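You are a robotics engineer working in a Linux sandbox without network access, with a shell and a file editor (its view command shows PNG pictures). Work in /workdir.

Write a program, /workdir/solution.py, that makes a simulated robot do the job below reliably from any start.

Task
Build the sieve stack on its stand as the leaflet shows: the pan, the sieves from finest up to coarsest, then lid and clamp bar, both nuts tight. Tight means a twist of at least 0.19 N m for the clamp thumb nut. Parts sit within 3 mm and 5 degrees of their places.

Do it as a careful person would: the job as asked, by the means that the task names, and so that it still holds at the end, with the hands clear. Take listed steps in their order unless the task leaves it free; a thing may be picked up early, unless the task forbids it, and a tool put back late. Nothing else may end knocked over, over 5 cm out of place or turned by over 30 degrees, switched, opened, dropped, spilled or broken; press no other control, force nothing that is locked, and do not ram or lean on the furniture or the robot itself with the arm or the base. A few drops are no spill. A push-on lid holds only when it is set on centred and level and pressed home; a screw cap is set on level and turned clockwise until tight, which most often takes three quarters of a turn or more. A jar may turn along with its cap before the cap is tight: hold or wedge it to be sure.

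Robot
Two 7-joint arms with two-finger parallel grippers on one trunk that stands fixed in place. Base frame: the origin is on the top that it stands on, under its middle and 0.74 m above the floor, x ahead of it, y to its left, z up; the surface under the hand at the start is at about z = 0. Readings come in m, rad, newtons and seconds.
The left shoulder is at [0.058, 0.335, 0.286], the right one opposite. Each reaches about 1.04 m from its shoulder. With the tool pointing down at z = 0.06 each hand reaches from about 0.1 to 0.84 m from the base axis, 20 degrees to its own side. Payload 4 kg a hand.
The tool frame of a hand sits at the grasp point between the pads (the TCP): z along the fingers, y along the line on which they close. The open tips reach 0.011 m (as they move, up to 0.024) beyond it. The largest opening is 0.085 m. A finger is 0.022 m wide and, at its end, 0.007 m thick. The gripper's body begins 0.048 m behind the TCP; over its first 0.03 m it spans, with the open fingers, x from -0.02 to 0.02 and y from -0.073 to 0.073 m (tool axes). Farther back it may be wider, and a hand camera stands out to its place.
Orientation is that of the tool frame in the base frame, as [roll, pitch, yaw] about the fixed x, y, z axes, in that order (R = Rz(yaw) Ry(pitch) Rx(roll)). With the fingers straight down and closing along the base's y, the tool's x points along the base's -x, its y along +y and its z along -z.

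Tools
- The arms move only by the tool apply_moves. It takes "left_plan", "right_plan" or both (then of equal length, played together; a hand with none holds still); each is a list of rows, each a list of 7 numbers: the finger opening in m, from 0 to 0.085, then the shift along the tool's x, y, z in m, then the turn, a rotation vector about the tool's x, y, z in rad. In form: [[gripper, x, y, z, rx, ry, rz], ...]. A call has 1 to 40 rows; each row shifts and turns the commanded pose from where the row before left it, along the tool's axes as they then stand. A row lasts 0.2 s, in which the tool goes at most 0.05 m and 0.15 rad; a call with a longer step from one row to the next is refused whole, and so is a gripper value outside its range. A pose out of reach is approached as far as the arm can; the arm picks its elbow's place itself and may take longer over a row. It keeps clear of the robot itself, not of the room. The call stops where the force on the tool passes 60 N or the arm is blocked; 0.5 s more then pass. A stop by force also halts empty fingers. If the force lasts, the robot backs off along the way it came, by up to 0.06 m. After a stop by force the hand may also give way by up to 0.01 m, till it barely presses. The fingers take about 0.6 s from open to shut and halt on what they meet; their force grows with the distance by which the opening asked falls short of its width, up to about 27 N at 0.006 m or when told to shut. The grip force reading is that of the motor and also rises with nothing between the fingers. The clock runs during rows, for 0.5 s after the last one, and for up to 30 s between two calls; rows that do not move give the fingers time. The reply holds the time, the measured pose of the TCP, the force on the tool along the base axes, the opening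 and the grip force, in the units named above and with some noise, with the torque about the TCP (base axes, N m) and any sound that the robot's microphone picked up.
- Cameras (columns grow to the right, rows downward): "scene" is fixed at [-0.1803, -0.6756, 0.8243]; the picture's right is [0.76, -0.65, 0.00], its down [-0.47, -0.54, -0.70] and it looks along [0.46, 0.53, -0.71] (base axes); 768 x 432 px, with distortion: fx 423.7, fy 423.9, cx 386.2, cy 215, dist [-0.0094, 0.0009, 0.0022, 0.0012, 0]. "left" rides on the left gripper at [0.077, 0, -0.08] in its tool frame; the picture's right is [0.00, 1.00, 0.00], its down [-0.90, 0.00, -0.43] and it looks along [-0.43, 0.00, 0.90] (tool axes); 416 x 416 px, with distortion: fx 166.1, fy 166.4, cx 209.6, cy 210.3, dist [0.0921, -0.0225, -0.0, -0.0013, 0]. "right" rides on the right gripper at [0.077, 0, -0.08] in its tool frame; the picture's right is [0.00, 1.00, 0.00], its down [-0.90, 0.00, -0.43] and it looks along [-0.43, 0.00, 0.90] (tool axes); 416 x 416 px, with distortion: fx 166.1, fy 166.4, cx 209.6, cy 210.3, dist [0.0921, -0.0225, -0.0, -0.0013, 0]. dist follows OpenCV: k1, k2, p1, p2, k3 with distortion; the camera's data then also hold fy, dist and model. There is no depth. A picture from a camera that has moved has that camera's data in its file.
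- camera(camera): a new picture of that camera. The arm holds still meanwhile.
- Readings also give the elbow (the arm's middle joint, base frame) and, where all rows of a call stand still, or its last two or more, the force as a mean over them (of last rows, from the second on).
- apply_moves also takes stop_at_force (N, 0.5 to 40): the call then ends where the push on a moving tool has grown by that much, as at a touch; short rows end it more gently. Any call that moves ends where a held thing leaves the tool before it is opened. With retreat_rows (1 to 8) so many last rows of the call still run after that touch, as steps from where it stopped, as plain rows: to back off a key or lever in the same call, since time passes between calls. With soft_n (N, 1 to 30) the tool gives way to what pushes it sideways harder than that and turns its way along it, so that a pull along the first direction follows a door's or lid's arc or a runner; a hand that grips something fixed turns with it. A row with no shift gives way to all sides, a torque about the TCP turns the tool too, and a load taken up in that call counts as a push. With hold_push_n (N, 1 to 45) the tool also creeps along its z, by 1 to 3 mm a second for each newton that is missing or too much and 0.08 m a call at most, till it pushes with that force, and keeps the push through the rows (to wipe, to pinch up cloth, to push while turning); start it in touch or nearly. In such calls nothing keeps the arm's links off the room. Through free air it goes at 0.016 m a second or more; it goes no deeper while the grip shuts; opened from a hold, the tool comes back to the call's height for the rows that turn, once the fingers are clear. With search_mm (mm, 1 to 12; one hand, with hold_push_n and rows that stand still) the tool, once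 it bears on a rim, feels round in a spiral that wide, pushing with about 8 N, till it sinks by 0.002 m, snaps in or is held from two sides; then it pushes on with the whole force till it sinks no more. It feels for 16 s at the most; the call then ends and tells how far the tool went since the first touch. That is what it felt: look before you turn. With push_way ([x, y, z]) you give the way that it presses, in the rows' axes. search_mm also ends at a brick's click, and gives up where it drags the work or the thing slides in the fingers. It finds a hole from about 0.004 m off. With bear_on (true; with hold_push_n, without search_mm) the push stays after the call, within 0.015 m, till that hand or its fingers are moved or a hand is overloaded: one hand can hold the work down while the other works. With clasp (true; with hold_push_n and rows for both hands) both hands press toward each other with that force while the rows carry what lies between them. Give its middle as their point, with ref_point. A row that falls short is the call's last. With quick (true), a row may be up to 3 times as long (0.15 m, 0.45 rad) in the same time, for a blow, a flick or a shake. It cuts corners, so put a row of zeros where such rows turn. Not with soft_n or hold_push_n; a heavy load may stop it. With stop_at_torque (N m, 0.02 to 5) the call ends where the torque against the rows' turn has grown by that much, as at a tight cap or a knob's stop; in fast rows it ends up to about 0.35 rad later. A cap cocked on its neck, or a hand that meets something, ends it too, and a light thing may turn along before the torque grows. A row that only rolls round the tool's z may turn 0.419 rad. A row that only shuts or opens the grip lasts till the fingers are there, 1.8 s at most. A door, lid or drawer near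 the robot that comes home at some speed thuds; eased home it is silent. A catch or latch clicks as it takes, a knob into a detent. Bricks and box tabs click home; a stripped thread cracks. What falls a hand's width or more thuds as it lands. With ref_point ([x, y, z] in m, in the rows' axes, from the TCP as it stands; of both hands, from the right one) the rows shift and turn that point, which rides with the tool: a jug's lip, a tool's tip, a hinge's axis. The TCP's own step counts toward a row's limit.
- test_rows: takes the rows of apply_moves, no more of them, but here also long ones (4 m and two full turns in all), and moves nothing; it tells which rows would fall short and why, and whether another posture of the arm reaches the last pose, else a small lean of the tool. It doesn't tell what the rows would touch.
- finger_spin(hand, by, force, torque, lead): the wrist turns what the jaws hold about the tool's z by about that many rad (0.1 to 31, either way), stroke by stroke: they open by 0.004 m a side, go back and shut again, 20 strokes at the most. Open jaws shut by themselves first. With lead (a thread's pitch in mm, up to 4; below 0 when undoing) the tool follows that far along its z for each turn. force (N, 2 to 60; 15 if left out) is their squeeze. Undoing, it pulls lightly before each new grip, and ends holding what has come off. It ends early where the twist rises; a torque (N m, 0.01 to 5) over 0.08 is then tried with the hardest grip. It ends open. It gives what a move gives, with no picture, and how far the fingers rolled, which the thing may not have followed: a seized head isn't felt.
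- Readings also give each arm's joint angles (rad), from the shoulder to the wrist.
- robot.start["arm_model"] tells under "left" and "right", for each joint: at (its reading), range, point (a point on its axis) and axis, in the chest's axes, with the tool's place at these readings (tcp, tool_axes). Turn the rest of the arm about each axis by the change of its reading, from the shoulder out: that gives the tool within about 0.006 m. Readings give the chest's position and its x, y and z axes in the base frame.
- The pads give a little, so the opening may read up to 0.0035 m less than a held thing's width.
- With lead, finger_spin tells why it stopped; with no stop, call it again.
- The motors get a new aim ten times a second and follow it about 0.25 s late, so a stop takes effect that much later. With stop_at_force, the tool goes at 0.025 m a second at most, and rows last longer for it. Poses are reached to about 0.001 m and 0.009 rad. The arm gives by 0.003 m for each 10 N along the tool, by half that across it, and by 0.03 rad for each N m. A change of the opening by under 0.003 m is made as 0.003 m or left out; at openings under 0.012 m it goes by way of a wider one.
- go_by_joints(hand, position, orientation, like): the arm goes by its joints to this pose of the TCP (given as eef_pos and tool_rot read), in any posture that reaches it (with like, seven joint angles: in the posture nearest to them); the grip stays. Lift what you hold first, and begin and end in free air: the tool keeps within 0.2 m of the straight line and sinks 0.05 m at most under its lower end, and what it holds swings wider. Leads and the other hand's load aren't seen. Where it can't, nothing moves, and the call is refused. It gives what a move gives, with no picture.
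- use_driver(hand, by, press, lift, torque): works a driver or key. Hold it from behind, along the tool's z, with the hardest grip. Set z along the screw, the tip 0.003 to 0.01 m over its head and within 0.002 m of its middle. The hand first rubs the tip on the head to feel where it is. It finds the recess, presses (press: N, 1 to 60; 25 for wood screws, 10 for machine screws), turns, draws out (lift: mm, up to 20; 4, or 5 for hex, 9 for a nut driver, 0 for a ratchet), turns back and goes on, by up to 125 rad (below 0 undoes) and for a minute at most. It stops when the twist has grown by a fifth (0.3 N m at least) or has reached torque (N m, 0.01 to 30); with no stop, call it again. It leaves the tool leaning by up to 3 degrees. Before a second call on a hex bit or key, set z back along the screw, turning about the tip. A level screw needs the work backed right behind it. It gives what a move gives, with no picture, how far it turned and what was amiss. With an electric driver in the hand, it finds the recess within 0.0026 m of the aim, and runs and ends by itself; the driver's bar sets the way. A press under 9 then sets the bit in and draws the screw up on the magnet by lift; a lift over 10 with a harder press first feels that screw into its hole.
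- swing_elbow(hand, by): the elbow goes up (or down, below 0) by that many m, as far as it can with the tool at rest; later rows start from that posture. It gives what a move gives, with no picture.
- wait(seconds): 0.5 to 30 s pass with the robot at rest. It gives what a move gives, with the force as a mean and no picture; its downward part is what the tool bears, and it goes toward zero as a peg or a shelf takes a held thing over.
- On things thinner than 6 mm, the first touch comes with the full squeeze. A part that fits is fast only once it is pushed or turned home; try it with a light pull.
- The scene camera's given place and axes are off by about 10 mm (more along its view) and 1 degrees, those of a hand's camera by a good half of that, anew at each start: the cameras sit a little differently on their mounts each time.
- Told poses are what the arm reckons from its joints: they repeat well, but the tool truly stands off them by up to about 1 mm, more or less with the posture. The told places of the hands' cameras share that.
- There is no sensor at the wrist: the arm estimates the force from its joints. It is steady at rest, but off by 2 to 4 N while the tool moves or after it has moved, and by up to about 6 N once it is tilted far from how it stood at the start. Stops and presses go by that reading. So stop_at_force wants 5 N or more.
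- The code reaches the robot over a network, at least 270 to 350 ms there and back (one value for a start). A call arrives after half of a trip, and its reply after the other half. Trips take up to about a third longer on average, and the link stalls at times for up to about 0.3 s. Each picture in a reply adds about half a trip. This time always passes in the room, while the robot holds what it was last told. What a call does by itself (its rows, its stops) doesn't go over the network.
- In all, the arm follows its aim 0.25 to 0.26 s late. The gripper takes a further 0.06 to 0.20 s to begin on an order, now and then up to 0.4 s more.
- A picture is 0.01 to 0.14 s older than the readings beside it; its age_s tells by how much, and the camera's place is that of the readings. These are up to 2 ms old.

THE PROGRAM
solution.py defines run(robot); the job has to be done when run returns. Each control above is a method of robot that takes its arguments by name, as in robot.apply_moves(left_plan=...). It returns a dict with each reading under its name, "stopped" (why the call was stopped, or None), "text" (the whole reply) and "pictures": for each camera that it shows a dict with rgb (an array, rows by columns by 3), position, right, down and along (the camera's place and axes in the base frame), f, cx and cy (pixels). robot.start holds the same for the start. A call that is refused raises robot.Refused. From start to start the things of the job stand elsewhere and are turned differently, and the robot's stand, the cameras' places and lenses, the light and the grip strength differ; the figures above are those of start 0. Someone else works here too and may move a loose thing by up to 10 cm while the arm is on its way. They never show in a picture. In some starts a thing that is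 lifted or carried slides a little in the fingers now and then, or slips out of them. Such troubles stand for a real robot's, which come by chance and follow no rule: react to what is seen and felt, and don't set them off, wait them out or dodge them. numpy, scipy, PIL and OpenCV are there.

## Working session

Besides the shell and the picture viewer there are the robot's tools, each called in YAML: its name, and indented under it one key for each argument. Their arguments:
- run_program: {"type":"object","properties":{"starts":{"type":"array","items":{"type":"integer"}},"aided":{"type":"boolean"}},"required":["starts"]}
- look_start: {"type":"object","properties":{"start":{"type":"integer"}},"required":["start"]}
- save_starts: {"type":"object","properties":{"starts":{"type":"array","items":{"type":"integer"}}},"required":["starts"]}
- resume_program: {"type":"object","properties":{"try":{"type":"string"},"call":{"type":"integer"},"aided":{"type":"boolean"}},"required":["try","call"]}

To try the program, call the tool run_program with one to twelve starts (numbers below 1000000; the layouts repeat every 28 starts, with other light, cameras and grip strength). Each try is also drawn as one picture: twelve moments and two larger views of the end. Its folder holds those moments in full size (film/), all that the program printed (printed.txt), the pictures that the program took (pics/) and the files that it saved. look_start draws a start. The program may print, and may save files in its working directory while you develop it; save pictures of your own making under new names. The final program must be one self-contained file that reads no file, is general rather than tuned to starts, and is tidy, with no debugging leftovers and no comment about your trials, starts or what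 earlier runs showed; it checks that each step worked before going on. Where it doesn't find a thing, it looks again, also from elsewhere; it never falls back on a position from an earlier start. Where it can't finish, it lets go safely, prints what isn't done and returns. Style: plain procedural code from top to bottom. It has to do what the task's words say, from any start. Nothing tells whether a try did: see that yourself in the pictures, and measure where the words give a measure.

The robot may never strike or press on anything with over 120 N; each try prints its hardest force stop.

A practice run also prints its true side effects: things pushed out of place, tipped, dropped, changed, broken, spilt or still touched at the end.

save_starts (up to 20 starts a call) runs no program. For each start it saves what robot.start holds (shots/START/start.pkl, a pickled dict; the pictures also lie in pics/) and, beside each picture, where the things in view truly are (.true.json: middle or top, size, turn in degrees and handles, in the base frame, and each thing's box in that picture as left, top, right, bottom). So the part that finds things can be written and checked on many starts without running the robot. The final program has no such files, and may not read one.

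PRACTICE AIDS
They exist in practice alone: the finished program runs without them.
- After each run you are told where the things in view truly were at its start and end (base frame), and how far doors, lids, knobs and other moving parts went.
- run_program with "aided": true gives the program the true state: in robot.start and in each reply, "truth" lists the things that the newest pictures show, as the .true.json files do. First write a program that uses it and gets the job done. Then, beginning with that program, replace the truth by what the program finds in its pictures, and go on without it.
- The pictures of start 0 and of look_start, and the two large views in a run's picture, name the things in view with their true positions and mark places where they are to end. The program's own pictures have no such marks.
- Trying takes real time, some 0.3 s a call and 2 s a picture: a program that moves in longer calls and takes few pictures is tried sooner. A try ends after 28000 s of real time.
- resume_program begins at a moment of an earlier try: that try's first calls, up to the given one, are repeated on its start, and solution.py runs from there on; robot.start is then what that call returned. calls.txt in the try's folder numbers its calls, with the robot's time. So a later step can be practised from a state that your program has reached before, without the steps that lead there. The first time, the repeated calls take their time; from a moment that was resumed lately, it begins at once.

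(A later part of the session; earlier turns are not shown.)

```bash
cd /workdir && cat dev/p3_find.py
```

```text
# ------------------------------------------------------------------ fitting outlines to a picture

def circle(radius, height, count=48, at=0.0, faces=0):
    """Edge points as rows: place, direction, and the way that they must face the camera to be seen (or zeros)."""
    out = turn(2, np.arange(count) * 2 * np.pi / count)[..., 0]
    return np.hstack([radius * out + [at, 0, height], np.cross(UP, out), faces * out])


def rectangle(half_x, half_y, height):
    corners = np.array([[1, 1, 1], [-1, 1, 1], [-1, -1, 1], [1, -1, 1]]) * [half_x, half_y, height]
    sides = [np.linspace(a, b, int(norm(b - a) / 0.006) + 2)[1:-1] for a, b in zip(corners, np.roll(corners, 1, 0))]
    return np.vstack([np.hstack([side, np.tile((side[1] - side[0]) / 0.006, (len(side), 1)), 0 * side]) for side in sides])


def at_both_rods(radius, height, count):
    return np.vstack([circle(radius, height, count, at) for at in (ROD_SPAN, -ROD_SPAN)])


# Per kind: the edges that place it exactly, and further ones that only help to tell it from a near miss.
EDGES = {
    "ring": (np.vstack([circle(RING_OUT, RING_TOP, 72), circle(RING_IN, RING_TOP, 72)]),
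             np.vstack([circle(RING_IN, 0.007, 72, faces=-1), circle(RING_OUT, 0.006, 72, faces=1)])),
    "lid": (circle(RING_OUT, LID_TOP, 96), circle(0.011, 0.032, 24)),
    "nut": (np.vstack([circle(NUT_OUT, 0.015, 36), circle(0.012, NUT_TOP, 24), circle(0.0047, NUT_TOP, 36)]),
            circle(NUT_OUT, 0.003, 24, faces=1)),
    "bar": (np.vstack([rectangle(0.104, 0.018, BAR_TOP), at_both_rods(0.0046, BAR_TOP, 16), circle(0.012, BAR_TOP, 20)]),
            np.zeros((0, 9))),
    "stand": (np.vstack([circle(SEAT_OUT, SEAT_TOP, 60), circle(SEAT_IN, SEAT_TOP, 60), rectangle(0.105, 0.07, PLATE_TOP)]),
              at_both_rods(0.008, 0.02, 12)),
    "rod": (circle(0.0037, ROD_TOP, 32), np.zeros((0, 9)))}


def edge_field(rgb, blur=0.6):
    """The colour gradient as a vector at twice its angle, and its square."""
    smooth = cv2.GaussianBlur(rgb, (0, 0), blur)
    dx, dy = (cv2.Scharr(smooth, cv2.CV_32F, *order) / 32 for order in ((1, 0), (0, 1)))
    xx, xy, yy = (np.einsum("ijk,ijk->ij", a, b) for a, b in ((dx, dx), (dx, dy), (dy, dy)))
    return np.stack([xx - yy, 2 * xy], -1), (xx + yy)[..., None]


def edge_layer(view, blur):
    """Edges at double size to score a fit on: widened and alike in weight with a blur, sharp without."""
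    if "edges" not in view:
        field, square = edge_field(cv2.resize(view["rgb"], None, fx=2, fy=2, interpolation=cv2.INTER_CUBIC), 1.0)
        field *= cv2.resize(np.sign(view["range"]), None, fx=2, fy=2)[..., None]
        view["edges"] = {0: 0.2 * field / (square + 4) ** 0.7, 1: field / (square + 12)}
    if blur not in view["edges"]:
        view["edges"][blur] = cv2.GaussianBlur(view["edges"][1], (0, 0), blur)
    return view["edges"][blur]


def edges_in_view(view, edges, pos, axes):
    """For the edge points that face the camera: their arms from pos, pixels, normals' angles, and which are unhidden."""
    camera = camera_pose(view)
    arms, along, faces = (edges[:, k:k + 3] @ axes.T for k in (0, 3, 6))
    keep = np.einsum("ij,ij->i", faces, camera[0] - pos - arms) >= 0
    arms, along = arms[keep], along[keep]
    pixels = project(view, pos + arms, camera)
    tangent = project(view, pos + arms + 1e-4 * along, camera) - pixels
    seen = sample(view["range"], pixels, cv2.INTER_NEAREST) > norm(pos + arms - camera[0])
    return arms, pixels, np.arctan2(tangent[:, 0], -tangent[:, 1]), seen


def edge_score(view, blur, pixels, angle, seen):
    """Mean strength of the picture's edges along each set of pixels."""
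    wanted = (np.c_[np.cos(2 * angle), np.sin(2 * angle)] * seen[:, None] / max(seen.sum(), 1)).astype(np.float32)
    return sample(edge_layer(view, blur), 2 * pixels + 0.5).reshape(-1, wanted.size) @ wanted.ravel()


def match_at(view, kind, pos, axes):
    """How well a kind's edges match the picture's (up to 1), and the share of them that is in view."""
    _, pixels, angle, seen = edges_in_view(view, EDGES[kind][0], pos, axes)
    return float(edge_score(view, 1, pixels, angle, seen)[0]) * (seen.mean() > 0.15), seen.mean()


def fit(view, kind, pos, axes, play):
    """Shifts and turns a kind's edges onto the picture's. Each row of play is a likely shift and turn (base axes).

    Returns the place, the axes, how well the edges match and the share of them that is in view."""
    play = np.array(play, float)
    total = np.zeros(len(play))
    for scale, blur in ((16, 5), (8, 2.5), (4, 1.5), (2, 1), (1, 0), (0.5, 0), (0.25, 0), (0.1, 0)):
        arms, pixels, angle, seen = edges_in_view(view, np.vstack(EDGES[kind]) if blur else EDGES[kind][0], pos, axes)
        if seen.mean() < 0.15:
            break
        shifts = 100 * (project(view, pos + arms + 0.01 * (play[:, None, :3] + np.cross(play[:, None, 3:], arms))) - pixels)
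        across = (shifts[..., 0] * np.cos(angle) + shifts[..., 1] * np.sin(angle))[:, seen]
        spread = np.linalg.cholesky(np.linalg.inv(across @ across.T / seen.sum() / (0.6 * scale) ** 2 + np.eye(len(play))))
        trials = rng.normal(size=((400 if blur else 80) * len(play), len(play))) @ spread.T
        trials[0] = 0
        moved = pixels + (trials @ shifts.reshape(len(play), -1)).reshape(len(trials), -1, 2)
        step = trials[np.argmax(edge_score(view, blur, moved, angle, seen) - 0.003 * norm(total + trials) ** 2)]
        total += step
        pos, axes = pos + step @ play[:, :3], Rotation.from_rotvec(step @ play[:, 3:]).as_matrix() @ axes
    return pos, axes, *match_at(view, kind, pos, axes)


def level_play(shift, yaw=0.0, height=0.0):
    rows = np.diag([shift, shift, height, 0, 0, yaw])
    return rows[rows.any(1)]


# ------------------------------------------------------------------ finding the parts

ROUND = RINGS + ["lid", "stand"]
# The colour ratios of each sieve's wall, from grey.
WALL_TONE = {"purple": (-0.19, 0.3), "yellow": (-0.09, -0.48), "blue": (0.24, 0.31), "orange": (-0.36, -0.35),
             "green": (0.37, -0.27), "red": (-0.55, -0.03)}
KERNEL_X, KERNEL_Y = np.meshgrid(*[np.arange(-48, 49) * CELL] * 2)


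def kind_of(name):
    return "ring" if name in RINGS else "nut" if name in NUTS else name


def peaks(score, least, spacing):
    found = np.argwhere((score >= cv2.dilate(score, np.ones((spacing, spacing)))) & (score > least))
    return [tuple(cell) for i, cell in enumerate(found) if not (norm(found[:i] - cell) < spacing / 2).any()]


def mean_under(layer, shape, factor=1):
    return cv2.filter2D(layer, -1, (factor * shape / shape.sum()).astype(np.float32), borderType=cv2.BORDER_CONSTANT)


def guesses(view, table):
    """Kind, rough place and yaw of whatever looks like a part in the picture."""
    near = abs(GRID - view["place"][:2]) < 0.6
    places = GRID[near[:, 0, 1]][:, near[0, :, 0]]
    pixels = project(view, level_points(places, 0.016))
    rgb, clear, bare = sample(view["rgb"], pixels), sample(view["open"], pixels), sample(table, pixels)
    radius, twice = np.hypot(KERNEL_X, KERNEL_Y), 2 * np.arctan2(KERNEL_Y, KERNEL_X)

    field, square = edge_field(np.log(rgb + 30))
    field *= cv2.erode(clear, np.ones((3, 3)))[..., None] / (square + 0.0006)
    band = np.exp(-0.5 * ((radius - RING_OUT) / 0.0022) ** 2)
    score = mean_under(field[..., 0], band, np.cos(twice)) + mean_under(field[..., 1], band, np.sin(twice))
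    found = [("ring", places[cell], 0.0) for cell in peaks(score, 0.42, 48)]

    score = mean_under(clear - bare, radius < 0.012) + mean_under(bare, abs(radius - 0.027) < 0.004)
    found += [("nut", places[cell], 0.0) for cell in peaks(score, 1.5, 16)]

    light = ((clear - bare) * (tones(rgb)[..., 2] > view["table_tone"][2] - 0.2))[::2, ::2]
    yaws, scores = np.arange(24) * np.pi / 24, []
    for yaw in yaws:
        along, across = (abs(KERNEL_X * np.cos(a) + KERNEL_Y * np.sin(a))[::2, ::2] for a in (yaw, yaw + np.pi / 2))
        outside = np.maximum(along - 0.104, across - 0.018)
        scores.append(mean_under(light, outside < -0.003) - mean_under(light, abs(outside - 0.011) < 0.005))
    best = np.argmax(scores, 0)
    return found + [("bar", places[::2, ::2][cell], yaws[best[cell]]) for cell in peaks(np.max(scores, 0), 0.62, 40)]


def share(view, layer, points):
    """Mean of a layer over those of the points that are in view."""
    pixels = project(view, points)
    clear = sample(view["open"], pixels)
    return float((sample(layer, pixels) * clear).sum() / max(clear.sum(), 1))


def round_misfits(view, table, pos):
    """How little the circle of a ring at pos looks like each of the round parts."""
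    tone = tones(view["rgb"]) - view["table_tone"] + [0.17, 0, 0]
    wall = np.vstack([circle(0.0515, RING_TOP), circle(RING_IN, 0.021, faces=-1), circle(RING_OUT, 0.021, faces=1)])
    way = view["place"] - pos - wall[:, :3]
    pixels = project(view, pos + wall[np.einsum("ij,ij->i", wall[:, 6:], way) >= 0.15 * norm(way) * norm(wall[:, 6:]), :3])
    wall = sample(tone, pixels)[sample(view["open"], pixels) > 0.5]
    colour = np.median(wall[:, :2], 0)
    inside = np.stack(np.meshgrid(*[np.arange(-0.03, 0.0301, 0.0015)] * 2), -1)
    pixels = project(view, pos + level_points(inside, 0.012))
    light, clear = sample(tone, pixels)[..., 2], sample(view["open"], pixels) > 0.99
    if clear.mean() < 0.3:
        return np.ones(len(ROUND))
    floor = np.median(light[clear])
    light[~clear] = floor
    smooth, weight = (cv2.GaussianBlur(layer * clear, (0, 0), 2)[clear] for layer in (light, 1.0))
    grain = abs(light[clear] - smooth / weight)
    dark = np.clip((min(floor, 0) - np.percentile(wall[:, 2], 25) - 0.2) / 0.25, 0, 1)
    knob = np.clip((floor - np.percentile(light[norm(inside) < 0.016], 15) - 0.2) / 0.5, 0, 1)
    mesh = np.clip(np.log(np.median(grain) / 0.004 + 1e-6) / 1.3, 0, 1)
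    plate = np.clip((0.6 - share(view, table, pos + circle(0.068, 0.012)[:, :3])) / 0.25, 0, 1)
    grey = norm(colour) / 0.2
    misfits = {"black": grey + 1 - dark + knob, "pan": grey + dark + knob + mesh, "white": grey + dark + knob + 1 - mesh,
               "lid": grey + 1 - knob, "stand": grey + knob + 2 - 3 * plate}
    for name, usual in WALL_TONE.items():
        usual = np.array(usual)
        misfits[name] = norm(colour - usual * np.clip(colour @ usual / (usual @ usual), 0.6, 2)) / 0.2
    return np.minimum([misfits[name] + plate for name in ROUND], 2)


def sightings(view):
    """The parts that a picture shows on the table."""
    table, found = table_pixels(view), []
    for kind, place, yaw in guesses(view, table):
        pos, axes, match, seen = fit(view, kind, np.r_[place, 0.0], turn(2, yaw), level_play(0.012, 0.1 * (kind == "bar")))
        distance = norm(pos - view["place"])
        if match < 0.55 or seen < 0.6 or distance > 0.75:
            continue
        if kind == "nut" and np.diff([share(view, table, pos + circle(r, NUT_TOP)[:, :3]) for r in (0.009, 0.02)]) < 0.5:
            continue
        misfits = np.zeros(1)
        if kind == "ring":
            misfits = round_misfits(view, table, pos)
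            best = ROUND[np.argmin(misfits)]
            if best in ("lid", "stand"):
                height = LID_TOP if best == "lid" else SEAT_TOP
                pos = pos + (pos - view["place"]) * [1, 1, 0] * (RING_TOP - height) / (view["place"][2] - RING_TOP)
                yaws = np.arange(12) * np.pi / 12 if best == "stand" else [0]
                pos, axes, match, _ = max((fit(view, best, pos, turn(2, yaw), level_play(0.004, 0.1 * (best == "stand")))
                                           for yaw in yaws), key=lambda result: result[2])
        found.append(dict(kind=kind, pos=pos, yaw=yaw_of(axes), misfits=misfits,
                          weight=(match * seen * view["place"][2] / distance) ** 2 / distance ** 2))
    return found


def identify(found):
    """Gives the parts that still lie about their places from sightings. Returns the names that were seen."""
    groups = []
    for sighting in sorted(found, key=lambda one: -one["weight"]):
        if state["placed"] and norm((sighting["pos"] - things["stand"]["pos"])[:2]) < 0.07:
            continue
        same = [group for group in groups if group[0]["kind"] == sighting["kind"]
                and norm(group[0]["pos"] - sighting["pos"]) < (0.025 if sighting["kind"] == "nut" else 0.06)]
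        (same[0] if same else groups).append(sighting if same else [sighting])
    names = ORDER[len(state["placed"]):] + ["stand"] * (not state["placed"])
    cost = np.full((len(names), len(groups) + len(names)), 1.5)
    for i, name in enumerate(names):
        for j, group in enumerate(groups):
            weights = np.array([one["weight"] for one in group])
            if group[0]["kind"] != ("ring" if name in ROUND else kind_of(name)):
                cost[i, j] = 9
                continue
            misfits = [one["misfits"][ROUND.index(name)] if name in ROUND else 0.5 for one in group]
            away = norm(things[name]["pos"] - group[0]["pos"]) if name in things else 0.05
            cost[i, j] = np.average(misfits, weights=weights ** 2) + 0.5 / (weights.sum() + 0.3) + 2 * min(away, 0.1)
            if name in NUTS and name in things and away > 0.03:
                cost[i, j] = 9
    seen = []
    for i, j in zip(*linear_sum_assignment(cost)):
        if j < len(groups):
            best = groups[j][0]
            close = [one for one in groups[j] if norm(one["pos"] - best["pos"]) < 0.012]
            pos = np.average([one["pos"] for one in close], 0, [one["weight"] ** 2 for one in close])
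            things[names[i]] = dict(kind=kind_of(names[i]), pos=pos, yaw=best["yaw"])
            seen.append(names[i])
    return seen


def look_out(wanted, least=1):
    """Takes a picture from where most of the wanted places show; None if that is fewer than least."""
    count, hand, joints = best_outlook(level_points(GRID[::12, ::12][wanted[::12, ::12]], 0))
    if count < least:
        return None
    travel(hand, joints)
    view = take_picture(hand)
    add_to_map(view)
    return view


def survey():
    """Looks over the whole table until it is mapped and every part is found. Returns the pictures."""
    views = [make_view(hand, state["robot"].start["pictures"][hand]) for hand in HANDS]
    for view in views:
        add_to_map(view)
    found = sightings(views[0]) + sightings(views[1])
    update_map()
    for hand in HANDS:
        rise(hand, max(0.01, 0.34 - tool_pose(hand)[0][2]))
    for count in range(30):
        things.clear()
        complete = len(identify(found)) == len(ORDER) + 1
        update_map()
        if complete and count > 11:
            break
        view = look_out((state["looks"] < 2 + count // 8) & (state["to_table"] < 0.08), 50 if complete else 1)
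        if view:
            views.append(view)
            found += sightings(view)
        elif complete:
            break
    else:
        raise RuntimeError("couldn't find: " + ", ".join(name for name in ORDER + ["stand"] if name not in things))
    return views


def postures_over(hand, point, height, yaws, lean=0.0, sight=(0.03, 0)):
    """Free postures with the TCP at height, in which the camera sees point in the direction sight (tool x, y)."""
    yaw, swivel = (choice.ravel() for choice in np.meshgrid(yaws, [0, 0.3, -0.3]))
    rot = pointing_down(yaw, lean)
    to_tool, tool_axes = state["mount"][hand]
    camera, way = rot @ (-to_tool @ tool_axes), rot @ [*sight, 1]
    pos = point - camera - way * (point[2] - height - camera[:, 2:]) / way[:, 2:]
    joints = inverse(hand, pos, rot, swivel)
    return joints[clearance(hand, joints, tool_shape(hand)) > 0.017]


def nearest(options, joints, weights=JOINT_COST):
    return options[np.argmin(norm((options - joints) * weights))]


def mount_from(views, middle):
    """The correction of a camera's mount that makes its pictures of one ring agree, and what is left over (px)."""
    hand = views[0]["hand"]
    for shift, height in ((0.012, 0.008), (0.003, 0.002)):
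        marks = []
        for view in views:
            pos, _, match, _ = fit(view, "ring", middle, np.eye(3), level_play(shift, height=height))
            if match < 0.5:
                return np.inf
            top = pos[None] + RING_TOP * UP
            marks.append(np.r_[project(view, top)[0], 50 * np.log(norm(top[0] - camera_pose(view)[0]))])

        def misses(unknown):
            top, rows = np.r_[unknown[6:], RING_TOP][None], []
            for view, mark in zip(views, marks):
                pose = camera_pose(view, unknown[:6])
                rows.append(np.r_[project(view, top, pose)[0], 50 * np.log(norm(top[0] - pose[0]))] - mark)
            return np.r_[np.ravel(rows * np.array([1, 1, 0.3])), 30 * unknown[:3], 12 * unknown[3:6]]

        result = least_squares(misses, np.r_[state["correction"][hand], middle[:2]], x_scale=0.01)
        state["correction"][hand], middle = result.x[:6], np.r_[result.x[6:], 0]
    return abs(result.fun[:-6]).max()


def calibrate(hand):
    """Measures how the hand's camera truly sits, from pictures of one ring with the wrist turned all round."""
    stations = [(0.3, (0, 0.6), -2.2), (0.1, (0, 0), -2.2), (0.1, (-0.35, 0.5), -1.1), (0.1, (0, 0), 0),
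                (0.1, (-0.35, -0.5), 1.1), (0.1, (0, 0), 2.2), (0.3, (0, -0.6), 2.2)]
    park(HANDS[hand == "left"])
    set_fingers(hand, OPENING["ring"])
    if reading(hand, "joint angles")[6] > 0:
        stations.reverse()
    tried = []
    for _ in range(4):
        plans = []
        for name in set(RINGS) - set(tried):
            middle = things[name]["pos"] + RING_TOP * UP
            options = [postures_over(hand, middle, height, ALL_ROUND, 0, sight) for height, sight, _ in stations]
            if all(len(choice) for choice in options):
                wanted = [[0, 0, 0, 0, 0, 0, wrist] for _, _, wrist in stations]
                route = np.array([nearest(*pair, [0, 0, 1, 0, 1, 0, 1]) for pair in zip(options, wanted)])
                plans.append((abs(route - wanted)[:, [2, 4, 6]].sum() + 3 * (name in ("pan", "green", "black"))
                              + 2 * norm(middle - things["stand"]["pos"]), name, route))
        if not plans:
            break
        _, name, route = min(plans, key=lambda plan: plan[0])
        tried.append(name)
        views = []
        for joints in route:
            travel(hand, joints)
            views.append(take_picture(hand))
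        if mount_from(views, things[name]["pos"]) < 0.8:
            return
        state["correction"][hand] = np.zeros(6)
        identify(sightings(views[-1]))
        stations.reverse()
    raise RuntimeError(f"couldn't calibrate the {hand} camera")


def find_again(name, around):
    """Looks for a part that isn't where it was: close by first, then ever farther off."""
    things.pop(name, None)
    for count, reach in enumerate([0.13, 0.2, 0.2, 0.3, 0.3, 0.45, 0.45] + [2] * 12):
        if count in (0, 7):
            state["looks"][:] = 0
        near = (norm(GRID - around[:2].astype(np.float32)) < reach) & (state["to_table"] < 0)
        view = look_out(near & (state["looks"] < 2)) or look_out(near)
        if view and name in identify(sightings(view)):
            return
    raise RuntimeError(f"couldn't find the {name} again")
```

```bash
cd /workdir && sed -n 1,290p dev/p5_task.py
```

```text
# ------------------------------------------------------------------ taking a part

ASKEW = np.diag([0.004, 0.004, 0.004, 0.06, 0.06, 0.02])  # the play of a part that may lie tilted
ON_ROD = level_play(0.0004, height=0.0005)  # and that of a nut on its rod


def track(view, name):
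    """Corrects the place of a part from a close picture. Returns its tilt, and raises if it isn't there."""
    thing = things[name]
    guess = thing["kind"], thing["pos"], turn(2, thing["yaw"])
    pos, axes, match, _ = fit(view, *guess, level_play(0.005, 0.04 * (thing["kind"] == "bar")))
    if match < 0.7 and (tilted := fit(view, *guess, ASKEW))[2] > max(match + 0.15, 0.62):
        pos, axes, match, _ = tilted
    if match < 0.55 or norm(pos - thing["pos"]) > 0.015:
        raise RuntimeError(f"the {name} isn't where it was seen")
    thing.update(pos=pos, yaw=yaw_of(axes))
    return axes @ turn(2, -thing["yaw"])


def check_identity(view, name):
    """Makes sure from close up that a ring is the right one, and sets the names right if it isn't."""
    misfits = dict(zip(ROUND, round_misfits(view, table_pixels(view), things[name]["pos"])))
    best = min((other for other in RINGS[len(state["placed"]):] if other in things), key=misfits.get)
    if misfits[name] > misfits[best] + 0.3:
        things[name], things[best] = things[best], things[name]
        raise RuntimeError(f"what was taken for the {name} is the {best}")


def follow_grip(view):
    """Follows the held part if it has slid in the fingers. Returns whether it shows there."""
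    held, (pos, rot) = state["held"], view["tool"]
    kind, across = held["kind"], np.cross(rot[:, 1], UP)
    part, axes = pos + rot @ held["offset"], rot @ held["axes"]
    arm = part - pos - 0.017 * rot[:, 2]
    loose, gain = (0.3, 0.2) if kind == "nut" else (1, 0.08)
    play = np.array([[0, 0, 0.003, 0, 0, 0], [*(0.001 * loose * across), 0, 0, 0]]
                    + [[*np.cross(spin, arm), *spin] for spin in (0.04 * loose * rot[:, 1], 0.01 * across)])
    best = match_at(view, kind, part, axes)[0]
    for width in (1, 3):
        new_part, new_axes, match, _ = fit(view, kind, part, axes, width * play)
        if match > best + gain:
            held.update(offset=(new_part - pos) @ rot, axes=rot.T @ new_axes)
            best = match
        if best > 0.65:
            break
    return best > 0.45


def check_grip(view):
    if not follow_grip(view):
        raise RuntimeError(f"the {state['held']['name']} doesn't show where it should in the fingers")


def come_over(way, kind):
    """Brings an empty hand to the top of its way down, open for a kind of part."""
    hand = way["hand"]
    park(HANDS[hand == "left"])
    set_fingers(hand, OPENING[kind])
    travel(hand, way["joints"])
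    state["low"] = hand


def take_hold(name, way):
    """Grips a part where it lies."""
    hand, thing = way["hand"], things[name]
    kind, yaw = thing["kind"], way["yaw"] - thing["yaw"]
    come_over(way, kind)
    for height in (0.028, 0):
        view = take_picture(hand)
        tilt = track(view, name)
        if kind == "ring" and height and not on_stand(thing["pos"]):
            check_identity(view, name)
        pos, rot = grip_pose(kind, np.zeros(3), thing["yaw"] + yaw, way["hold"], way["lean"])
        pos, rot = thing["pos"] + tilt @ pos, tilt @ rot
        if not height:
            move(hand, pos + 0.026 * tilt[:, 2], rot)
        if move(hand, pos + height * tilt[:, 2], rot, step=0.005, stop_at_force=8):
            raise RuntimeError(f"the fingers met something over the {name}")
    width = set_fingers(hand, 0.0)
    if abs(width - HELD_WIDTH[kind]) > 0.003:
        raise RuntimeError(f"the fingers shut to {width:.4f} m on the {name}")
    view = take_picture(hand)
    pos, rot = view["tool"]
    centred = thing["pos"] + rot[:, 1] * (HOLDS[kind][way["hold"]][1] - (thing["pos"] - pos) @ rot[:, 1])
    along_pads = np.cross(rot[:, 1], tilt[:, 2])
    part, axes, _, _ = fit(view, kind, centred, tilt @ turn(2, yaw_of(tilt.T @ rot)), [[*(0.001 * along_pads), 0, 0, 0]])
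    state["held"] = dict(way, name=name, kind=kind, width=width, offset=(part - pos) @ rot, axes=rot.T @ axes)
    del things[name]
    check_grip(view)


def pick_up(name, way):
    """Grips a part and lifts it to the top of its way, or less where the trunk is close."""
    take_hold(name, way)
    hand = way["hand"]
    pos, rot = tool_pose(hand)
    heights = np.linspace(0.03, way["top"], 9)
    joints = inverse(hand, pos + heights[:, None] * UP, rot, way["swivel"])
    room = clearance(hand, joints, tool_shape(hand), ORDER + ["rods", "stand"], low=True)
    free = np.logical_and.accumulate(room >= min(room[0], 0.015) - 0.002)
    rise(hand, way["top"] if on_stand(pos) else heights[free][-1])
    state["low"] = None


# ------------------------------------------------------------------ putting it down

def level_pose(way, pos):
    """Tool pose that has the held part level at pos."""
    held = state["held"]
    rot = pointing_down(way["yaw"], way["lean"])
    rot = Rotation.align_vectors([UP], [rot @ held["axes"][:, 2]])[0].as_matrix() @ rot
    if held["kind"] == "bar":
        rot = turn(2, wrap(way["yaw"] - yaw_of(rot @ held["axes"]), np.pi)) @ rot
    return pos - rot @ held["offset"], rot


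def held_place():
    pos, rot = tool_pose(state["held"]["hand"])
    return pos + rot @ state["held"]["offset"]


def carry(way):
    """Brings the held part to the top of its way down."""
    travel(way["hand"], way["joints"])
    state["low"] = way["hand"]


def line_up(way, pos):
    """Brings the held part exactly to pos close by, correcting by pictures."""
    hand = way["hand"]
    for last in (False, False, False, True):
        check_grip(take_picture(hand))
        tcp, rot = level_pose(way, pos)
        askew = Rotation.from_matrix(tool_pose(hand)[1] @ rot.T).magnitude()
        if last or (norm((held_place() - pos) * [1, 1, 0.3]) < 0.0005 and askew < 0.007):
            return
        move(hand, tcp, rot, step=0.01)


def lower(way, pos, step=0.002, force=6):
    """Lowers the held part toward pos till it touches. Returns whether it did."""
    return bool(move(way["hand"], *level_pose(way, pos), step=step, stop_at_force=force))


def touch_down(way, pos, force=6):
    """Lowers the held part till it bears on something above pos. Returns the height at which it does."""
    if not lower(way, pos, force=force):
        raise RuntimeError(f"the {state['held']['name']} found nothing to rest on")
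    check_grip(take_picture(way["hand"]))
    return held_place()[2]


def let_go():
    held, pos = state["held"], held_place()
    things[held["name"]] = dict(kind=held["kind"], pos=pos, yaw=yaw_of(tool_pose(held["hand"])[1] @ held["axes"]))
    state["held"] = None
    set_fingers(held["hand"], OPENING[held["kind"]])


def withdraw():
    """Lifts a hand that is down among the parts straight up into the open."""
    hand = state["low"]
    if hand:
        pos = tool_pose(hand)[0]
        rise(hand, max((0.3 if on_stand(pos) else 0.11) - pos[2], 0.01))
        state["low"] = None


def free_spots(kind):
    """Bare places on the table with room for a part, those near the stand first."""
    places = level_points(GRID[::16, ::16].reshape(-1, 2), 0.01).astype(float)
    room = np.minimum(prism_distance(places, prisms()).min(1),
                      np.minimum(map_value(state["to_tall"], places), -map_value(state["to_table"], places) - 0.03))
    places = places[room > sum(OUTLINE[kind][:3:2]) + 0.025] * [1, 1, 0]
    return places[np.argsort(norm(places - things["stand"]["pos"]))]


def resting_ways(hand, name, spot):
    return [dict(way, spot=spot) for way in approaches(hand, name, spot, ALL_ROUND, HOVER, [name]) if way["roomy"]]


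def set_down(way):
    """Sets the held part on the free spot of way."""
    name = state["held"]["name"]
    carry(way)
    follow_grip(take_picture(way["hand"]))
    if not lower(way, way["spot"] + 0.03 * UP, 0.005, 10):
        lower(way, way["spot"] - 0.008 * UP, 0.003)
    let_go()
    things[name]["pos"][2] = 0
    withdraw()


def put_back():
    """Sets the held part down on the nearest free spot."""
    held = state["held"]
    spots = free_spots(held["kind"])
    for spot in spots[np.argsort(norm(spots - held_place()))][:60]:
        pairs = pair_up([held], resting_ways(held["hand"], held["name"], spot))
        if pairs:
            return set_down(pairs[0][1])
    raise RuntimeError(f"no place to set the {held['name']} down")


def hand_over(name, picks, puts):
    """Moves a part to a spot on the table from which one hand can both take it and seat it."""
    thing = things[name]
    for spot in free_spots(thing["kind"])[:60]:
        pairs = pair_up(picks, [way for hand in {pick["hand"] for pick in picks} for way in resting_ways(hand, name, spot)])
        if pairs:
            things[name] = dict(thing, pos=spot, yaw=pairs[0][1]["yaw"])
            onward = pair_up(pickings(name), puts)
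            things[name] = thing
            if onward:
                pick_up(name, pairs[0][0])
                return set_down(pairs[0][1])
    raise RuntimeError(f"no way to bring the {name} to the stand")


# ------------------------------------------------------------------ measuring the stand

def look_down_on(way, point, height):
    """A picture of point from straight above, with the arm standing much as it does in way."""
    hand = way["hand"]
    park(HANDS[hand == "left"])
    for yaws, lean in (([way["yaw"]], 0), (ALL_ROUND, 0), (ALL_ROUND, way["lean"])):
        for sight, higher in ((0.03, 0), (0.03, 0.03), (-0.12, 0)):
            options = postures_over(hand, point, height + higher, yaws, lean, (sight, 0))
            if len(options):
                travel(hand, nearest(options, way["joints"]))
                return take_picture(hand)
    raise RuntimeError("no free view of the stand")


def move_stand(pos, yaw):
    """Notes that the stand has come to stand elsewhere, with all that is on it."""
    yaw = things["stand"]["yaw"] + wrap(yaw - things["stand"]["yaw"], np.pi)
    things["stand"].update(pos=pos * [1, 1, 0], yaw=yaw)
    for name in state["placed"]:
        things[name].update(pos=np.r_[seat_of(name)[:2], things[name]["pos"][2]], yaw=yaw)


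def search_stand(view):
    """Looks all over a picture for the stand, which isn't where it was; raises to have the step begun anew."""
    name = (["stand"] + [name for name in state["placed"] if name in ROUND])[-1]
    kind, yaws = "lid" if name == "lid" else "ring", things["stand"]["yaw"] + np.arange(-3, 4) * 0.25
    steps = level_points(np.stack(np.meshgrid(*[np.arange(-4, 5) * 0.03] * 2), -1).reshape(-1, 2), 0)
    rims = sorted((fit(view, kind, things[name]["pos"] + step, np.eye(3), level_play(0.012)) for step in steps),
                  key=lambda result: -result[2])
    pos, axes, match, _ = max((fit(view, "stand", rim[0] * [1, 1, 0], turn(2, yaw), level_play(0.003, 0.1))
                               for rim in rims[:8] for yaw in yaws), key=lambda result: result[2])
    if match > 0.3:
        move_stand(pos, yaw_of(axes))
    raise RuntimeError("the stand isn't where it was seen")


def find_top(way):
    """Measures the uppermost part on the stand, nuts aside. Returns it, and how far it was from where it was thought."""
    top = things[(["stand"] + [name for name in state["placed"] if name not in NUTS])[-1]]
    view = look_down_on(way, top["pos"], 0.295)
    play = level_play(0.003, 0.03) if top["kind"] in ("stand", "bar") else level_play(0.002)
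    pos, axes, match, _ = fit(view, top["kind"], top["pos"], turn(2, top["yaw"]), play)
    shift = norm(pos - top["pos"])
    if match < 0.42 or shift > 0.012:
        search_stand(view)
    if shift > 0.003:
        move_stand(pos, yaw_of(axes) if top["kind"] == "bar" else things["stand"]["yaw"])
    top.update(pos=pos, yaw=yaw_of(axes))
    return top, shift


def find_rod(way, rod, play):
    """The place of a rod near rod, measured on its tip; None if that doesn't show."""
    pos, _, match, _ = fit(look_down_on(way, rod + ROD_TOP * UP, 0.285), "rod", rod, np.eye(3), level_play(play))
    return pos if match > 0.5 and norm(pos - rod) < 3 * play else None


def measure_stand(way):
    """Measures the top of the stack and both rods with the hand that is to work there."""
    find_top(way)
    for _ in range(2):
        first, second = (find_rod(way, rod, 0.002) for rod in rod_places())
        if first is not None and second is not None and abs(norm(first - second) - 2 * ROD_SPAN) < 0.002:
            return things["stand"].update(pos=(first + second) / 2, yaw=np.arctan2(*(first - second)[1::-1]))
    search_stand(look_down_on(way, things["stand"]["pos"], 0.33))


def check_seat(hand, name, seat):
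```

```bash
cd /workdir && sed -n 290,580p dev/p5_task.py; cat dev/aid.py; cat build.sh
```

```text
def check_seat(hand, name, seat):
    """Makes sure by a picture that a part which has been let go lies level and at its seat."""
    thing = things[name]
    play = ON_ROD if name in NUTS else ASKEW / 2
    pos, axes, match, _ = fit(take_picture(hand), thing["kind"], seat, turn(2, thing["yaw"]), play)
    if match < 0.5 or norm((pos - seat) * [1, 1, 0.7]) > 0.003 or axes[2, 2] < np.cos(0.04):
        raise RuntimeError(f"the {name} doesn't sit right")
    thing["pos"] = np.r_[pos[:2], seat[2]]


# ------------------------------------------------------------------ building the stack

# Where to try next, in steps from the aim, when a part doesn't go in.
SEARCH = np.vstack([np.zeros(3), np.zeros(3), circle(1, 0, 6)[:, :3], circle(1.8, 0, 8)[:, :3]])


def centre_and_let_go(way):
    """Slides the held, nested part to the stand's axis within its play and leaves it there."""
    name = state["held"]["name"]
    line_up(way, np.r_[seat_of(name)[:2], held_place()[2] + 0.0005])
    let_go()
    check_seat(way["hand"], name, seat_of(name))


def seat_round(name, way):
    """Nests the held pan, sieve or lid on top of the stack."""
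    hand = way["hand"]
    top, shift = find_top(way)
    if shift > 0.002:
        measure_stand(way)
    seat = seat_of(name)
    aim = seat + (top["pos"] - seat) * [0.6, 0.6, 0]
    carry(way)
    check_grip(take_picture(hand))
    move(hand, *level_pose(way, aim + way["top"] * UP))
    if lower(way, aim + 0.013 * UP, 0.01, 10):
        raise RuntimeError(f"the {name} met something on its way down")
    for offset in SEARCH:
        line_up(way, aim + 0.0015 * offset + 0.013 * UP)
        if touch_down(way, aim + 0.0015 * offset - 0.008 * UP) < seat[2] + 0.0025:
            return centre_and_let_go(way)
        rise(hand, 0.008)
    raise RuntimeError(f"the {name} doesn't go in")


def centre_lid(way):
    """Sees to it that the lid's knob stands midway between the rods, where the bar's hole will come."""
    for last in (False, False, False, True):
        measure_stand(way)
        if last or norm(things["lid"]["pos"] - seat_of("lid")) < 0.0007:
            return
        grip = min(placings("lid"), key=lambda one: 9 * (one["hand"] != way["hand"]) + one["cost"]
                   + abs(wrap(one["yaw"] - way["yaw"])))
        state["placed"].remove("lid")
        take_hold("lid", grip)
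        centre_and_let_go(grip)
        state["placed"].append("lid")
        withdraw()


def thread_on(way, aim, step, depth):
    """Lowers the held part over the rods' tips by depth at least, feeling about in steps where it sits up on them."""
    hand, above = way["hand"], (ROD_TOP + 0.005) * UP
    carry(way)
    check_grip(take_picture(hand))
    move(hand, *level_pose(way, aim + above))
    for offset in SEARCH:
        line_up(way, aim + step * offset + above)
        lower(way, aim + step * offset + (ROD_TOP - depth - 0.002) * UP)
        check_grip(take_picture(hand))
        if held_place()[2] < ROD_TOP - depth:
            return
        move(hand, *level_pose(way, held_place() * [1, 1, 0] + above), step=0.005)
    raise RuntimeError(f"the {state['held']['name']} doesn't go over the rods")


def seat_bar(way):
    """Threads the held bar on both rods and the knob, and lays it on the lid."""
    seat = seat_of("bar")
    way = dict(way, yaw=way["yaw"] + wrap(things["stand"]["yaw"] - way["yaw"], np.pi))
    thread_on(way, (seat + things["lid"]["pos"]) * [0.5, 0.5, 0], 0.0008, 0.012)
    if touch_down(way, np.r_[held_place()[:2], seat[2] - 0.008], 9) > seat[2] + 0.003:
        raise RuntimeError("the bar sticks on the rods")
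    let_go()
    check_seat(way["hand"], "bar", seat)


def seat_nut(name, way):
    """Sets the held nut on its rod, down to the start of the thread."""
    bar, _ = find_top(way)
    holes = [(bar["pos"] + turn(2, bar["yaw"]) @ [side * ROD_SPAN, 0, 0]) * [1, 1, 0] for side in (1, -1)]
    hole = nearest(holes, seat_of(name), [1, 1, 0])
    tip = find_rod(way, hole, 0.0005)
    rod = hole if tip is None else tip
    thread_on(way, rod, 0.001, 0.005)
    if touch_down(way, np.r_[held_place()[:2], THREAD_TOP - 0.008]) > THREAD_TOP + 0.004:
        raise RuntimeError(f"the {name} sticks on its rod")
    let_go()
    check_seat(way["hand"], name, rod + THREAD_TOP * UP)


def install(name):
    """One go at bringing a part from where it lies to its seat."""
    for _ in range(2):
        picks, puts = pickings(name), placings(name)
        pairs = pair_up(picks, puts)
        if pairs:
            break
        hand_over(name, picks, puts)
    else:
        raise RuntimeError(f"no way to bring the {name} to the stand")
    pick, put = pairs[0]
    if name not in NUTS and not on_stand(things[name]["pos"]):
        (centre_lid if name == "bar" else measure_stand)(put)
    pick_up(name, pick)
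    if name == "bar":
        seat_bar(put)
    elif name in NUTS:
        seat_nut(name, put)
    else:
        seat_round(name, put)
    state["placed"].append(name)
    withdraw()


def lies_on_stack(name):
    """Looks from close up whether a lost part lies on the stack, and notes its place if so."""
    things.pop(name, None)
    kind, seat, yaw = kind_of(name), seat_of(name), things["stand"]["yaw"]
    for way in placings(name)[:1]:
        come_over(way, kind)
        move(way["hand"], *grip_pose(kind, seat + 0.045 * UP, way["yaw"], way["hold"], way["lean"]), stop_at_force=8)
        pos, _, match, _ = fit(take_picture(way["hand"]), kind, seat, turn(2, yaw), ON_ROD if kind == "nut" else ASKEW)
        withdraw()
        if match > 0.62 and pos[2] > seat[2] - 0.005:
            things[name] = dict(kind=kind, pos=pos, yaw=yaw)
    return name in things


def free_hands(kind):
    """After a mishap: puts down what is still held, and lifts the hand clear."""
    held = state["held"]
    if held and reading(held["hand"], "gripper_width") < 0.4 * held["width"]:
        state.update(held=None, low=held["hand"])
    if state["low"] and not state["held"]:
        set_fingers(state["low"], OPENING[kind])
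    withdraw()
    if state["held"]:
        put_back()


def recover(name, try_stack):
    """After a mishap: frees the hands and finds the part again."""
    around = held_place() if state["held"] else things.get(name, things["stand"])["pos"]
    free_hands(kind_of(name))
    around = things[name]["pos"] if name in things else around
    if not (try_stack and on_stand(around) and lies_on_stack(name)):
        find_again(name, around)


def stack_up():
    mishaps = 0
    while len(state["placed"]) < len(ORDER):
        name = ORDER[len(state["placed"])]
        try:
            if mishaps:
                recover(name, try_stack=mishaps % 3 != 0)
            install(name)
            mishaps = 0
        except RuntimeError as trouble:
            mishaps += 1
            if mishaps > 9:
                raise
            print(f"{trouble}; trying again")


# ------------------------------------------------------------------ clamping

def over_nut(name):
    """Measures a nut that sits on its rod, and brings an open hand upright over it. Returns that way."""
    nut = things[name]
    ways = [way for way in best_ways(name, nut["pos"], ALL_ROUND, 0.045, state["placed"] + ["rods"])
            if way["lean"] == 0 and abs(way["joints"][6]) < 0.6]
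    if not ways:
        raise RuntimeError(f"no way to turn the {name}")
    way = min(ways, key=lambda one: one["cost"] + norm((one["joints"] - reading(one["hand"], "joint angles")) * JOINT_COST))
    pos, _, match, _ = fit(look_down_on(way, nut["pos"], 0.295), "nut", nut["pos"], np.eye(3), level_play(0.002))
    if match < 0.45 or norm(pos - nut["pos"]) > 0.006:
        search_stand(look_down_on(way, things["stand"]["pos"], 0.33))
    nut["pos"] = pos
    come_over(way, "nut")
    return way


def turn_nut(name, angle, torque, lowest):
    """One go at turning a nut down, following its height. Returns whether the twist rose to torque."""
    nut, way = things[name], over_nut(name)
    hand, grip = way["hand"], grip_pose("nut", nut["pos"] + 0.0015 * UP, way["yaw"], 0, 0)
    if move(hand, *grip, step=0.01, stop_at_force=10):
        raise RuntimeError(f"the fingers met something over the {name}")
    take_picture(hand)
    move(hand, *grip)
    stop = command("finger_spin", hand=hand, by=angle, torque=torque, lead=1000 * THREAD_PITCH)
    nut["pos"][2] = max(nut["pos"][2] - THREAD_PITCH * state["reading"]["fingers rolled"] / (2 * np.pi), lowest)
    seen, _, match, _ = fit(take_picture(hand), "nut", nut["pos"], np.eye(3), level_play(0.0003, height=0.003))
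    if match > 0.5 and seen[2] > nut["pos"][2] + 0.003:  # the nut hasn't followed the fingers
        nut["pos"][2] = seen[2]
    withdraw()
    return "torque" in (stop or "")


def screw_down(name, tighten):
    """Runs a nut down to the bar and, with tighten, on till the twist shows that it is tight."""
    nut, torque = things[name], TWIST
    snug = seat_of("bar")[2] + BAR_TOP - 0.0015
    for _ in range(12):
        to_go = 2 * np.pi * (nut["pos"][2] - snug) / THREAD_PITCH
        if not tighten and to_go < 1:
            return
        try:
            free_hands("nut")
            rose = turn_nut(name, 12.0 if tighten else min(to_go, 12.0), torque, snug - 0.001)
        except RuntimeError as trouble:
            print(f"{trouble}; trying again")
            continue
        if rose and nut["pos"][2] < snug + 0.004:
            return
        if to_go < 1:  # the fingers slip on the nut
            torque = max(torque - 0.04, LEAST_TWIST)
    raise RuntimeError(f"the {name} doesn't get tight")


def clamp():
    """Runs one nut down first, so that the other can't lever the bar up, then tightens them by turns."""
    first, second = NUTS
    screw_down(first, tighten=False)
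    for name in (second, first, second, first):
        screw_down(name, tighten=True)


# ------------------------------------------------------------------ the job

def begin(robot):
    things.clear()
    state.update(robot=robot, reading=robot.start, held=None, low=None, placed=[], pictured={}, table_tone={},
                 mount={}, mounts={hand: [] for hand in HANDS},
                 opening={hand: 0.085 for hand in HANDS}, correction={hand: np.zeros(6) for hand in HANDS})
    for layer, kind in (("bare", bool), ("footprint", bool), ("looks", int)):
        state[layer] = np.zeros(GRID.shape[:2], kind)
    for hand in HANDS:
        centres, radii = arm_spheres(hand, posture(hand), hand_spheres(0.085))
        for centre, radius in zip([SHOULDER[hand], *centres], [0.06, *radii]):
            state["footprint"] |= norm(GRID - centre[:2].astype(np.float32)) < radius


def get_bearings():
    """Maps the table, calibrates both hand cameras, and goes over the pictures again with them."""
    views = survey()
    for hand in HANDS:
        calibrate(hand)
    state["bare"][:] = False
    for view in views:
        add_to_map(view)
    identify([one for view in views for one in sightings(view)])
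    update_map()


def run(robot):
    begin(robot)
    try:
        get_bearings()
        stack_up()
        clamp()
        print("The stack is built and both nuts are tight.")
    except RuntimeError as trouble:
        print(f"Stopped: {trouble}. Not done: {', '.join(ORDER[len(state['placed']):] + ['tightening the nuts'])}.")
    try:
        free_hands(kind_of(ORDER[min(len(state["placed"]), len(ORDER) - 1)]))
        for hand in HANDS:
            park(hand)
    except RuntimeError as trouble:
        print(f"The arms stay where they are: {trouble}.")


# ---- development wrapper
import pickle,time,sys,traceback,zlib
np.set_printoptions(precision=4,suppress=True,linewidth=170)
LOGF=open('log.txt','w',buffering=1)
def log(*a):
    __builtins__['print'](f"{state['reading']['t']:7.1f} #{NC[0]}",*a,file=LOGF) if isinstance(__builtins__,dict) else __builtins__.print(f"{state['reading']['t']:7.1f} #{NC[0]}",*a,file=LOGF)
_print=print
def print(*a): log('PRINT',*a);_print(*[str(x)[:150] for x in a])
KNOWN=('hardest press','stops so far','t:','left_','right_','chest','left joints','right joints')
NC=[0];NP=[0];TR=[None]
_command=command
def command(control,**a):
    s=_command(control,**a);r=state['reading'];NC[0]+=1
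    tx=[l for l in r['text'].split('\n') if not l.startswith(KNOWN) and l!=s]
    if control=='finger_spin': log('   spin',a,{k:v for k,v in r.items() if not k.startswith(('left','right','chest','text','truth','pictures'))},reading(a['hand'],'eef_pos'),reading(a['hand'],'moment'))
    if s and 'as much as was asked' in s and not tx: log('   touch')
    elif s or tx: log('   ',control,'STOP',s,tx)
    return s
VF=open('views.pkl','wb')
def take_picture(hand):
    r=state['robot'].camera(camera=hand);NC[0]+=1;NP[0]+=1;TR[0]=r.get('truth')
    p=dict(r['pictures'][hand]);p['rgb']=cv2.imencode('.png',p['rgb'])[1]
    pickle.dump((NC[0],hand,{k:v for k,v in state['reading'].items() if k not in('pictures','arm_model','truth','text')},p,r.get('truth'),state['correction'][hand],state['held'],things,state['placed']),VF);VF.flush()
    return make_view(hand,r['pictures'][hand])
def true_near(kind,c):
    key={'ring':('sieve','pan'),'rod':('stand',)}.get(kind,(kind,))
    T=[t for t in TR[0] or [] if t['name'].split()[-1] in key]
    return min(T,key=lambda t:norm(np.array(t['centre'])-c)) if T else None
_fit=fit
def fit(view,kind,pos,axes,play):
    o=_fit(view,kind,pos,axes,play);who=sys._getframe(1).f_code.co_name
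    if who not in('sightings','<genexpr>','<listcomp>','mount_from','search_stand','follow_grip'):
        c=o[0]+o[1][:,2]*{'ring':.0135,'lid':.016,'nut':.008,'bar':.006}.get(kind,.117);t=true_near(kind,c);e=''
        if t:
            tc=np.array(t['centre'])
            if kind=='rod':
                u=turn(2,np.radians(t['yaw']))[:,0]*ROD_SPAN;tc=min(tc+u,tc-u,key=lambda p:norm(p-c))
            e=f"err {((c-tc)*1000).round(1)} tilt {t['tilt']}"
        R=view['tool'][1] if who=='fit_in_hand' else np.eye(3)
        log(f"   fit {who} {kind} d {((o[0]-pos)@R*1000).round(1)} r {(Rotation.from_matrix(o[1]@axes.T).as_rotvec()@R).round(3)} m {o[2]:.2f} seen {o[3]:.2f} {e}")
    return o
def _wrap(name,show):
    f=globals()[name]
    def g(*a,**k):
        t0=time.process_time()
        try: o=f(*a,**k)
        except RuntimeError as e: log(name,'RAISED',e);raise
        log(name,show(o,*a,**k),f"cpu {time.process_time()-t0:.1f}");return o
    globals()[name]=g
def _things(*a):
    T=state['robot'].start.get('truth') or [];TR[0]=T;out=[]
    for n,th in things.items():
        t=true_near(th['kind'],th['pos']);out.append(f"{n} {th['pos'][:2].round(3)}"+(f" e{1000*norm(np.array(t['centre'][:2])-th['pos'][:2]):.0f}" if t else ''))
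    return '; '.join(out)
def _map(*a):
    im=np.dstack([state['bare']*120+(state['to_table']<0)*60,np.minimum(state['looks'],3)*60,(state['to_tall']<0)*255]).astype(np.uint8)
    cv2.imwrite('map.png',im[::-1]);pickle.dump(({k:(v.astype(np.float16) if k.startswith('to_') else v) for k,v in state.items() if k not in('robot','reading','looks')},things),open('map.pkl','wb'));return _things()
_wrap('survey',lambda o:f"{len(o)} views");_wrap('get_bearings',_map)
_wrap('mount_from',lambda o,v,m:f"{o:.2f} {state['correction'][v[0]['hand']]}")
_wrap('pick_up',lambda o,n,w:f"{n} {w['hand']} hold {w['hold']} lean {w['lean']} w {state['held']['width']} off {state['held']['offset']} q {w['joints'].round(2)}")
_wrap('lower',lambda o,w,p,*a,**k:f"{o} at {held_place()} - aim {((held_place()-p)*1000).round(1)} F {reading(w['hand'],'ft_force')}")
_wrap('line_up',lambda o,w,p:f"{((held_place()-p)*1000).round(2)} {Rotation.from_matrix(tool_pose(w['hand'])[1]@level_pose(w,p)[1].T).as_rotvec().round(4)} F {reading(w['hand'],'ft_force')}")
_cg=follow_grip
def follow_grip(v):
    h=state['held'];a,b=h['offset'],h['axes'];pos,R=v['tool'];m0=match_at(v,h['kind'],pos+R@a,R@b)[0];o=_cg(v)
    c=pos+R@(h['offset']+h['axes'][:,2]*{'ring':.013,'lid':.016,'nut':.008,'bar':.006}[h['kind']]);t=true_near(h['kind'],c)
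    e=f"err {((c-t['centre'])*1000).round(1)} tilt {t['tilt']}" if t else ''
    if h['offset'] is not a: log('SLID',h['name'],((h['offset']-a)*1000).round(1),Rotation.from_matrix(h['axes']@b.T).as_rotvec().round(3),f"m {m0:.2f} {match_at(v,h['kind'],pos+R@h['offset'],R@h['axes'])[0]:.2f}",e)
    else: log(f'   grip m {m0:.2f}',e)
    return o
_wrap('install',lambda o,n:f"DONE {n}");_wrap('hand_over',lambda o,n,*a:f"{n} {things[n]['pos']}");_wrap('find_again',lambda o,n,a:f"{n} {things[n]['pos']}")
_wrap('measure_stand',lambda o,w:f"{w['hand']} {things['stand']['pos']} {things['stand']['yaw']:.4f}");_wrap('lies_on_stack',lambda o,n:f'{n} {o}');_wrap('search_stand',lambda *a:'');_wrap('grow_route',lambda o,*a:len(o));_wrap('put_back',lambda o:'');_wrap('centre_lid',lambda o,w:f"{((things['lid']['pos']-seat_of('lid'))*1000).round(2)}")
_wrap('screw_down',lambda o,n,tighten:f"{n} {o} {things[n]['pos']}")
_run=run
def run(robot):
    pickle.dump({k:v for k,v in robot.start.items()},open('start.pkl','wb'))
    try: _run(robot)
    except Exception: log(traceback.format_exc());raise
#!/bin/bash
cd /workdir; cat dev/p1_model.py dev/p2_see.py dev/p3_find.py dev/p4_grasp.py dev/p5_task.py > tmp/clean.py
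if [ "$1" = final ]; then cp tmp/clean.py solution.py; else cat tmp/clean.py dev/aid.py $2 > solution.py; fi
python -m pyflakes tmp/clean.py 2>/dev/null; wc -l tmp/clean.py
```

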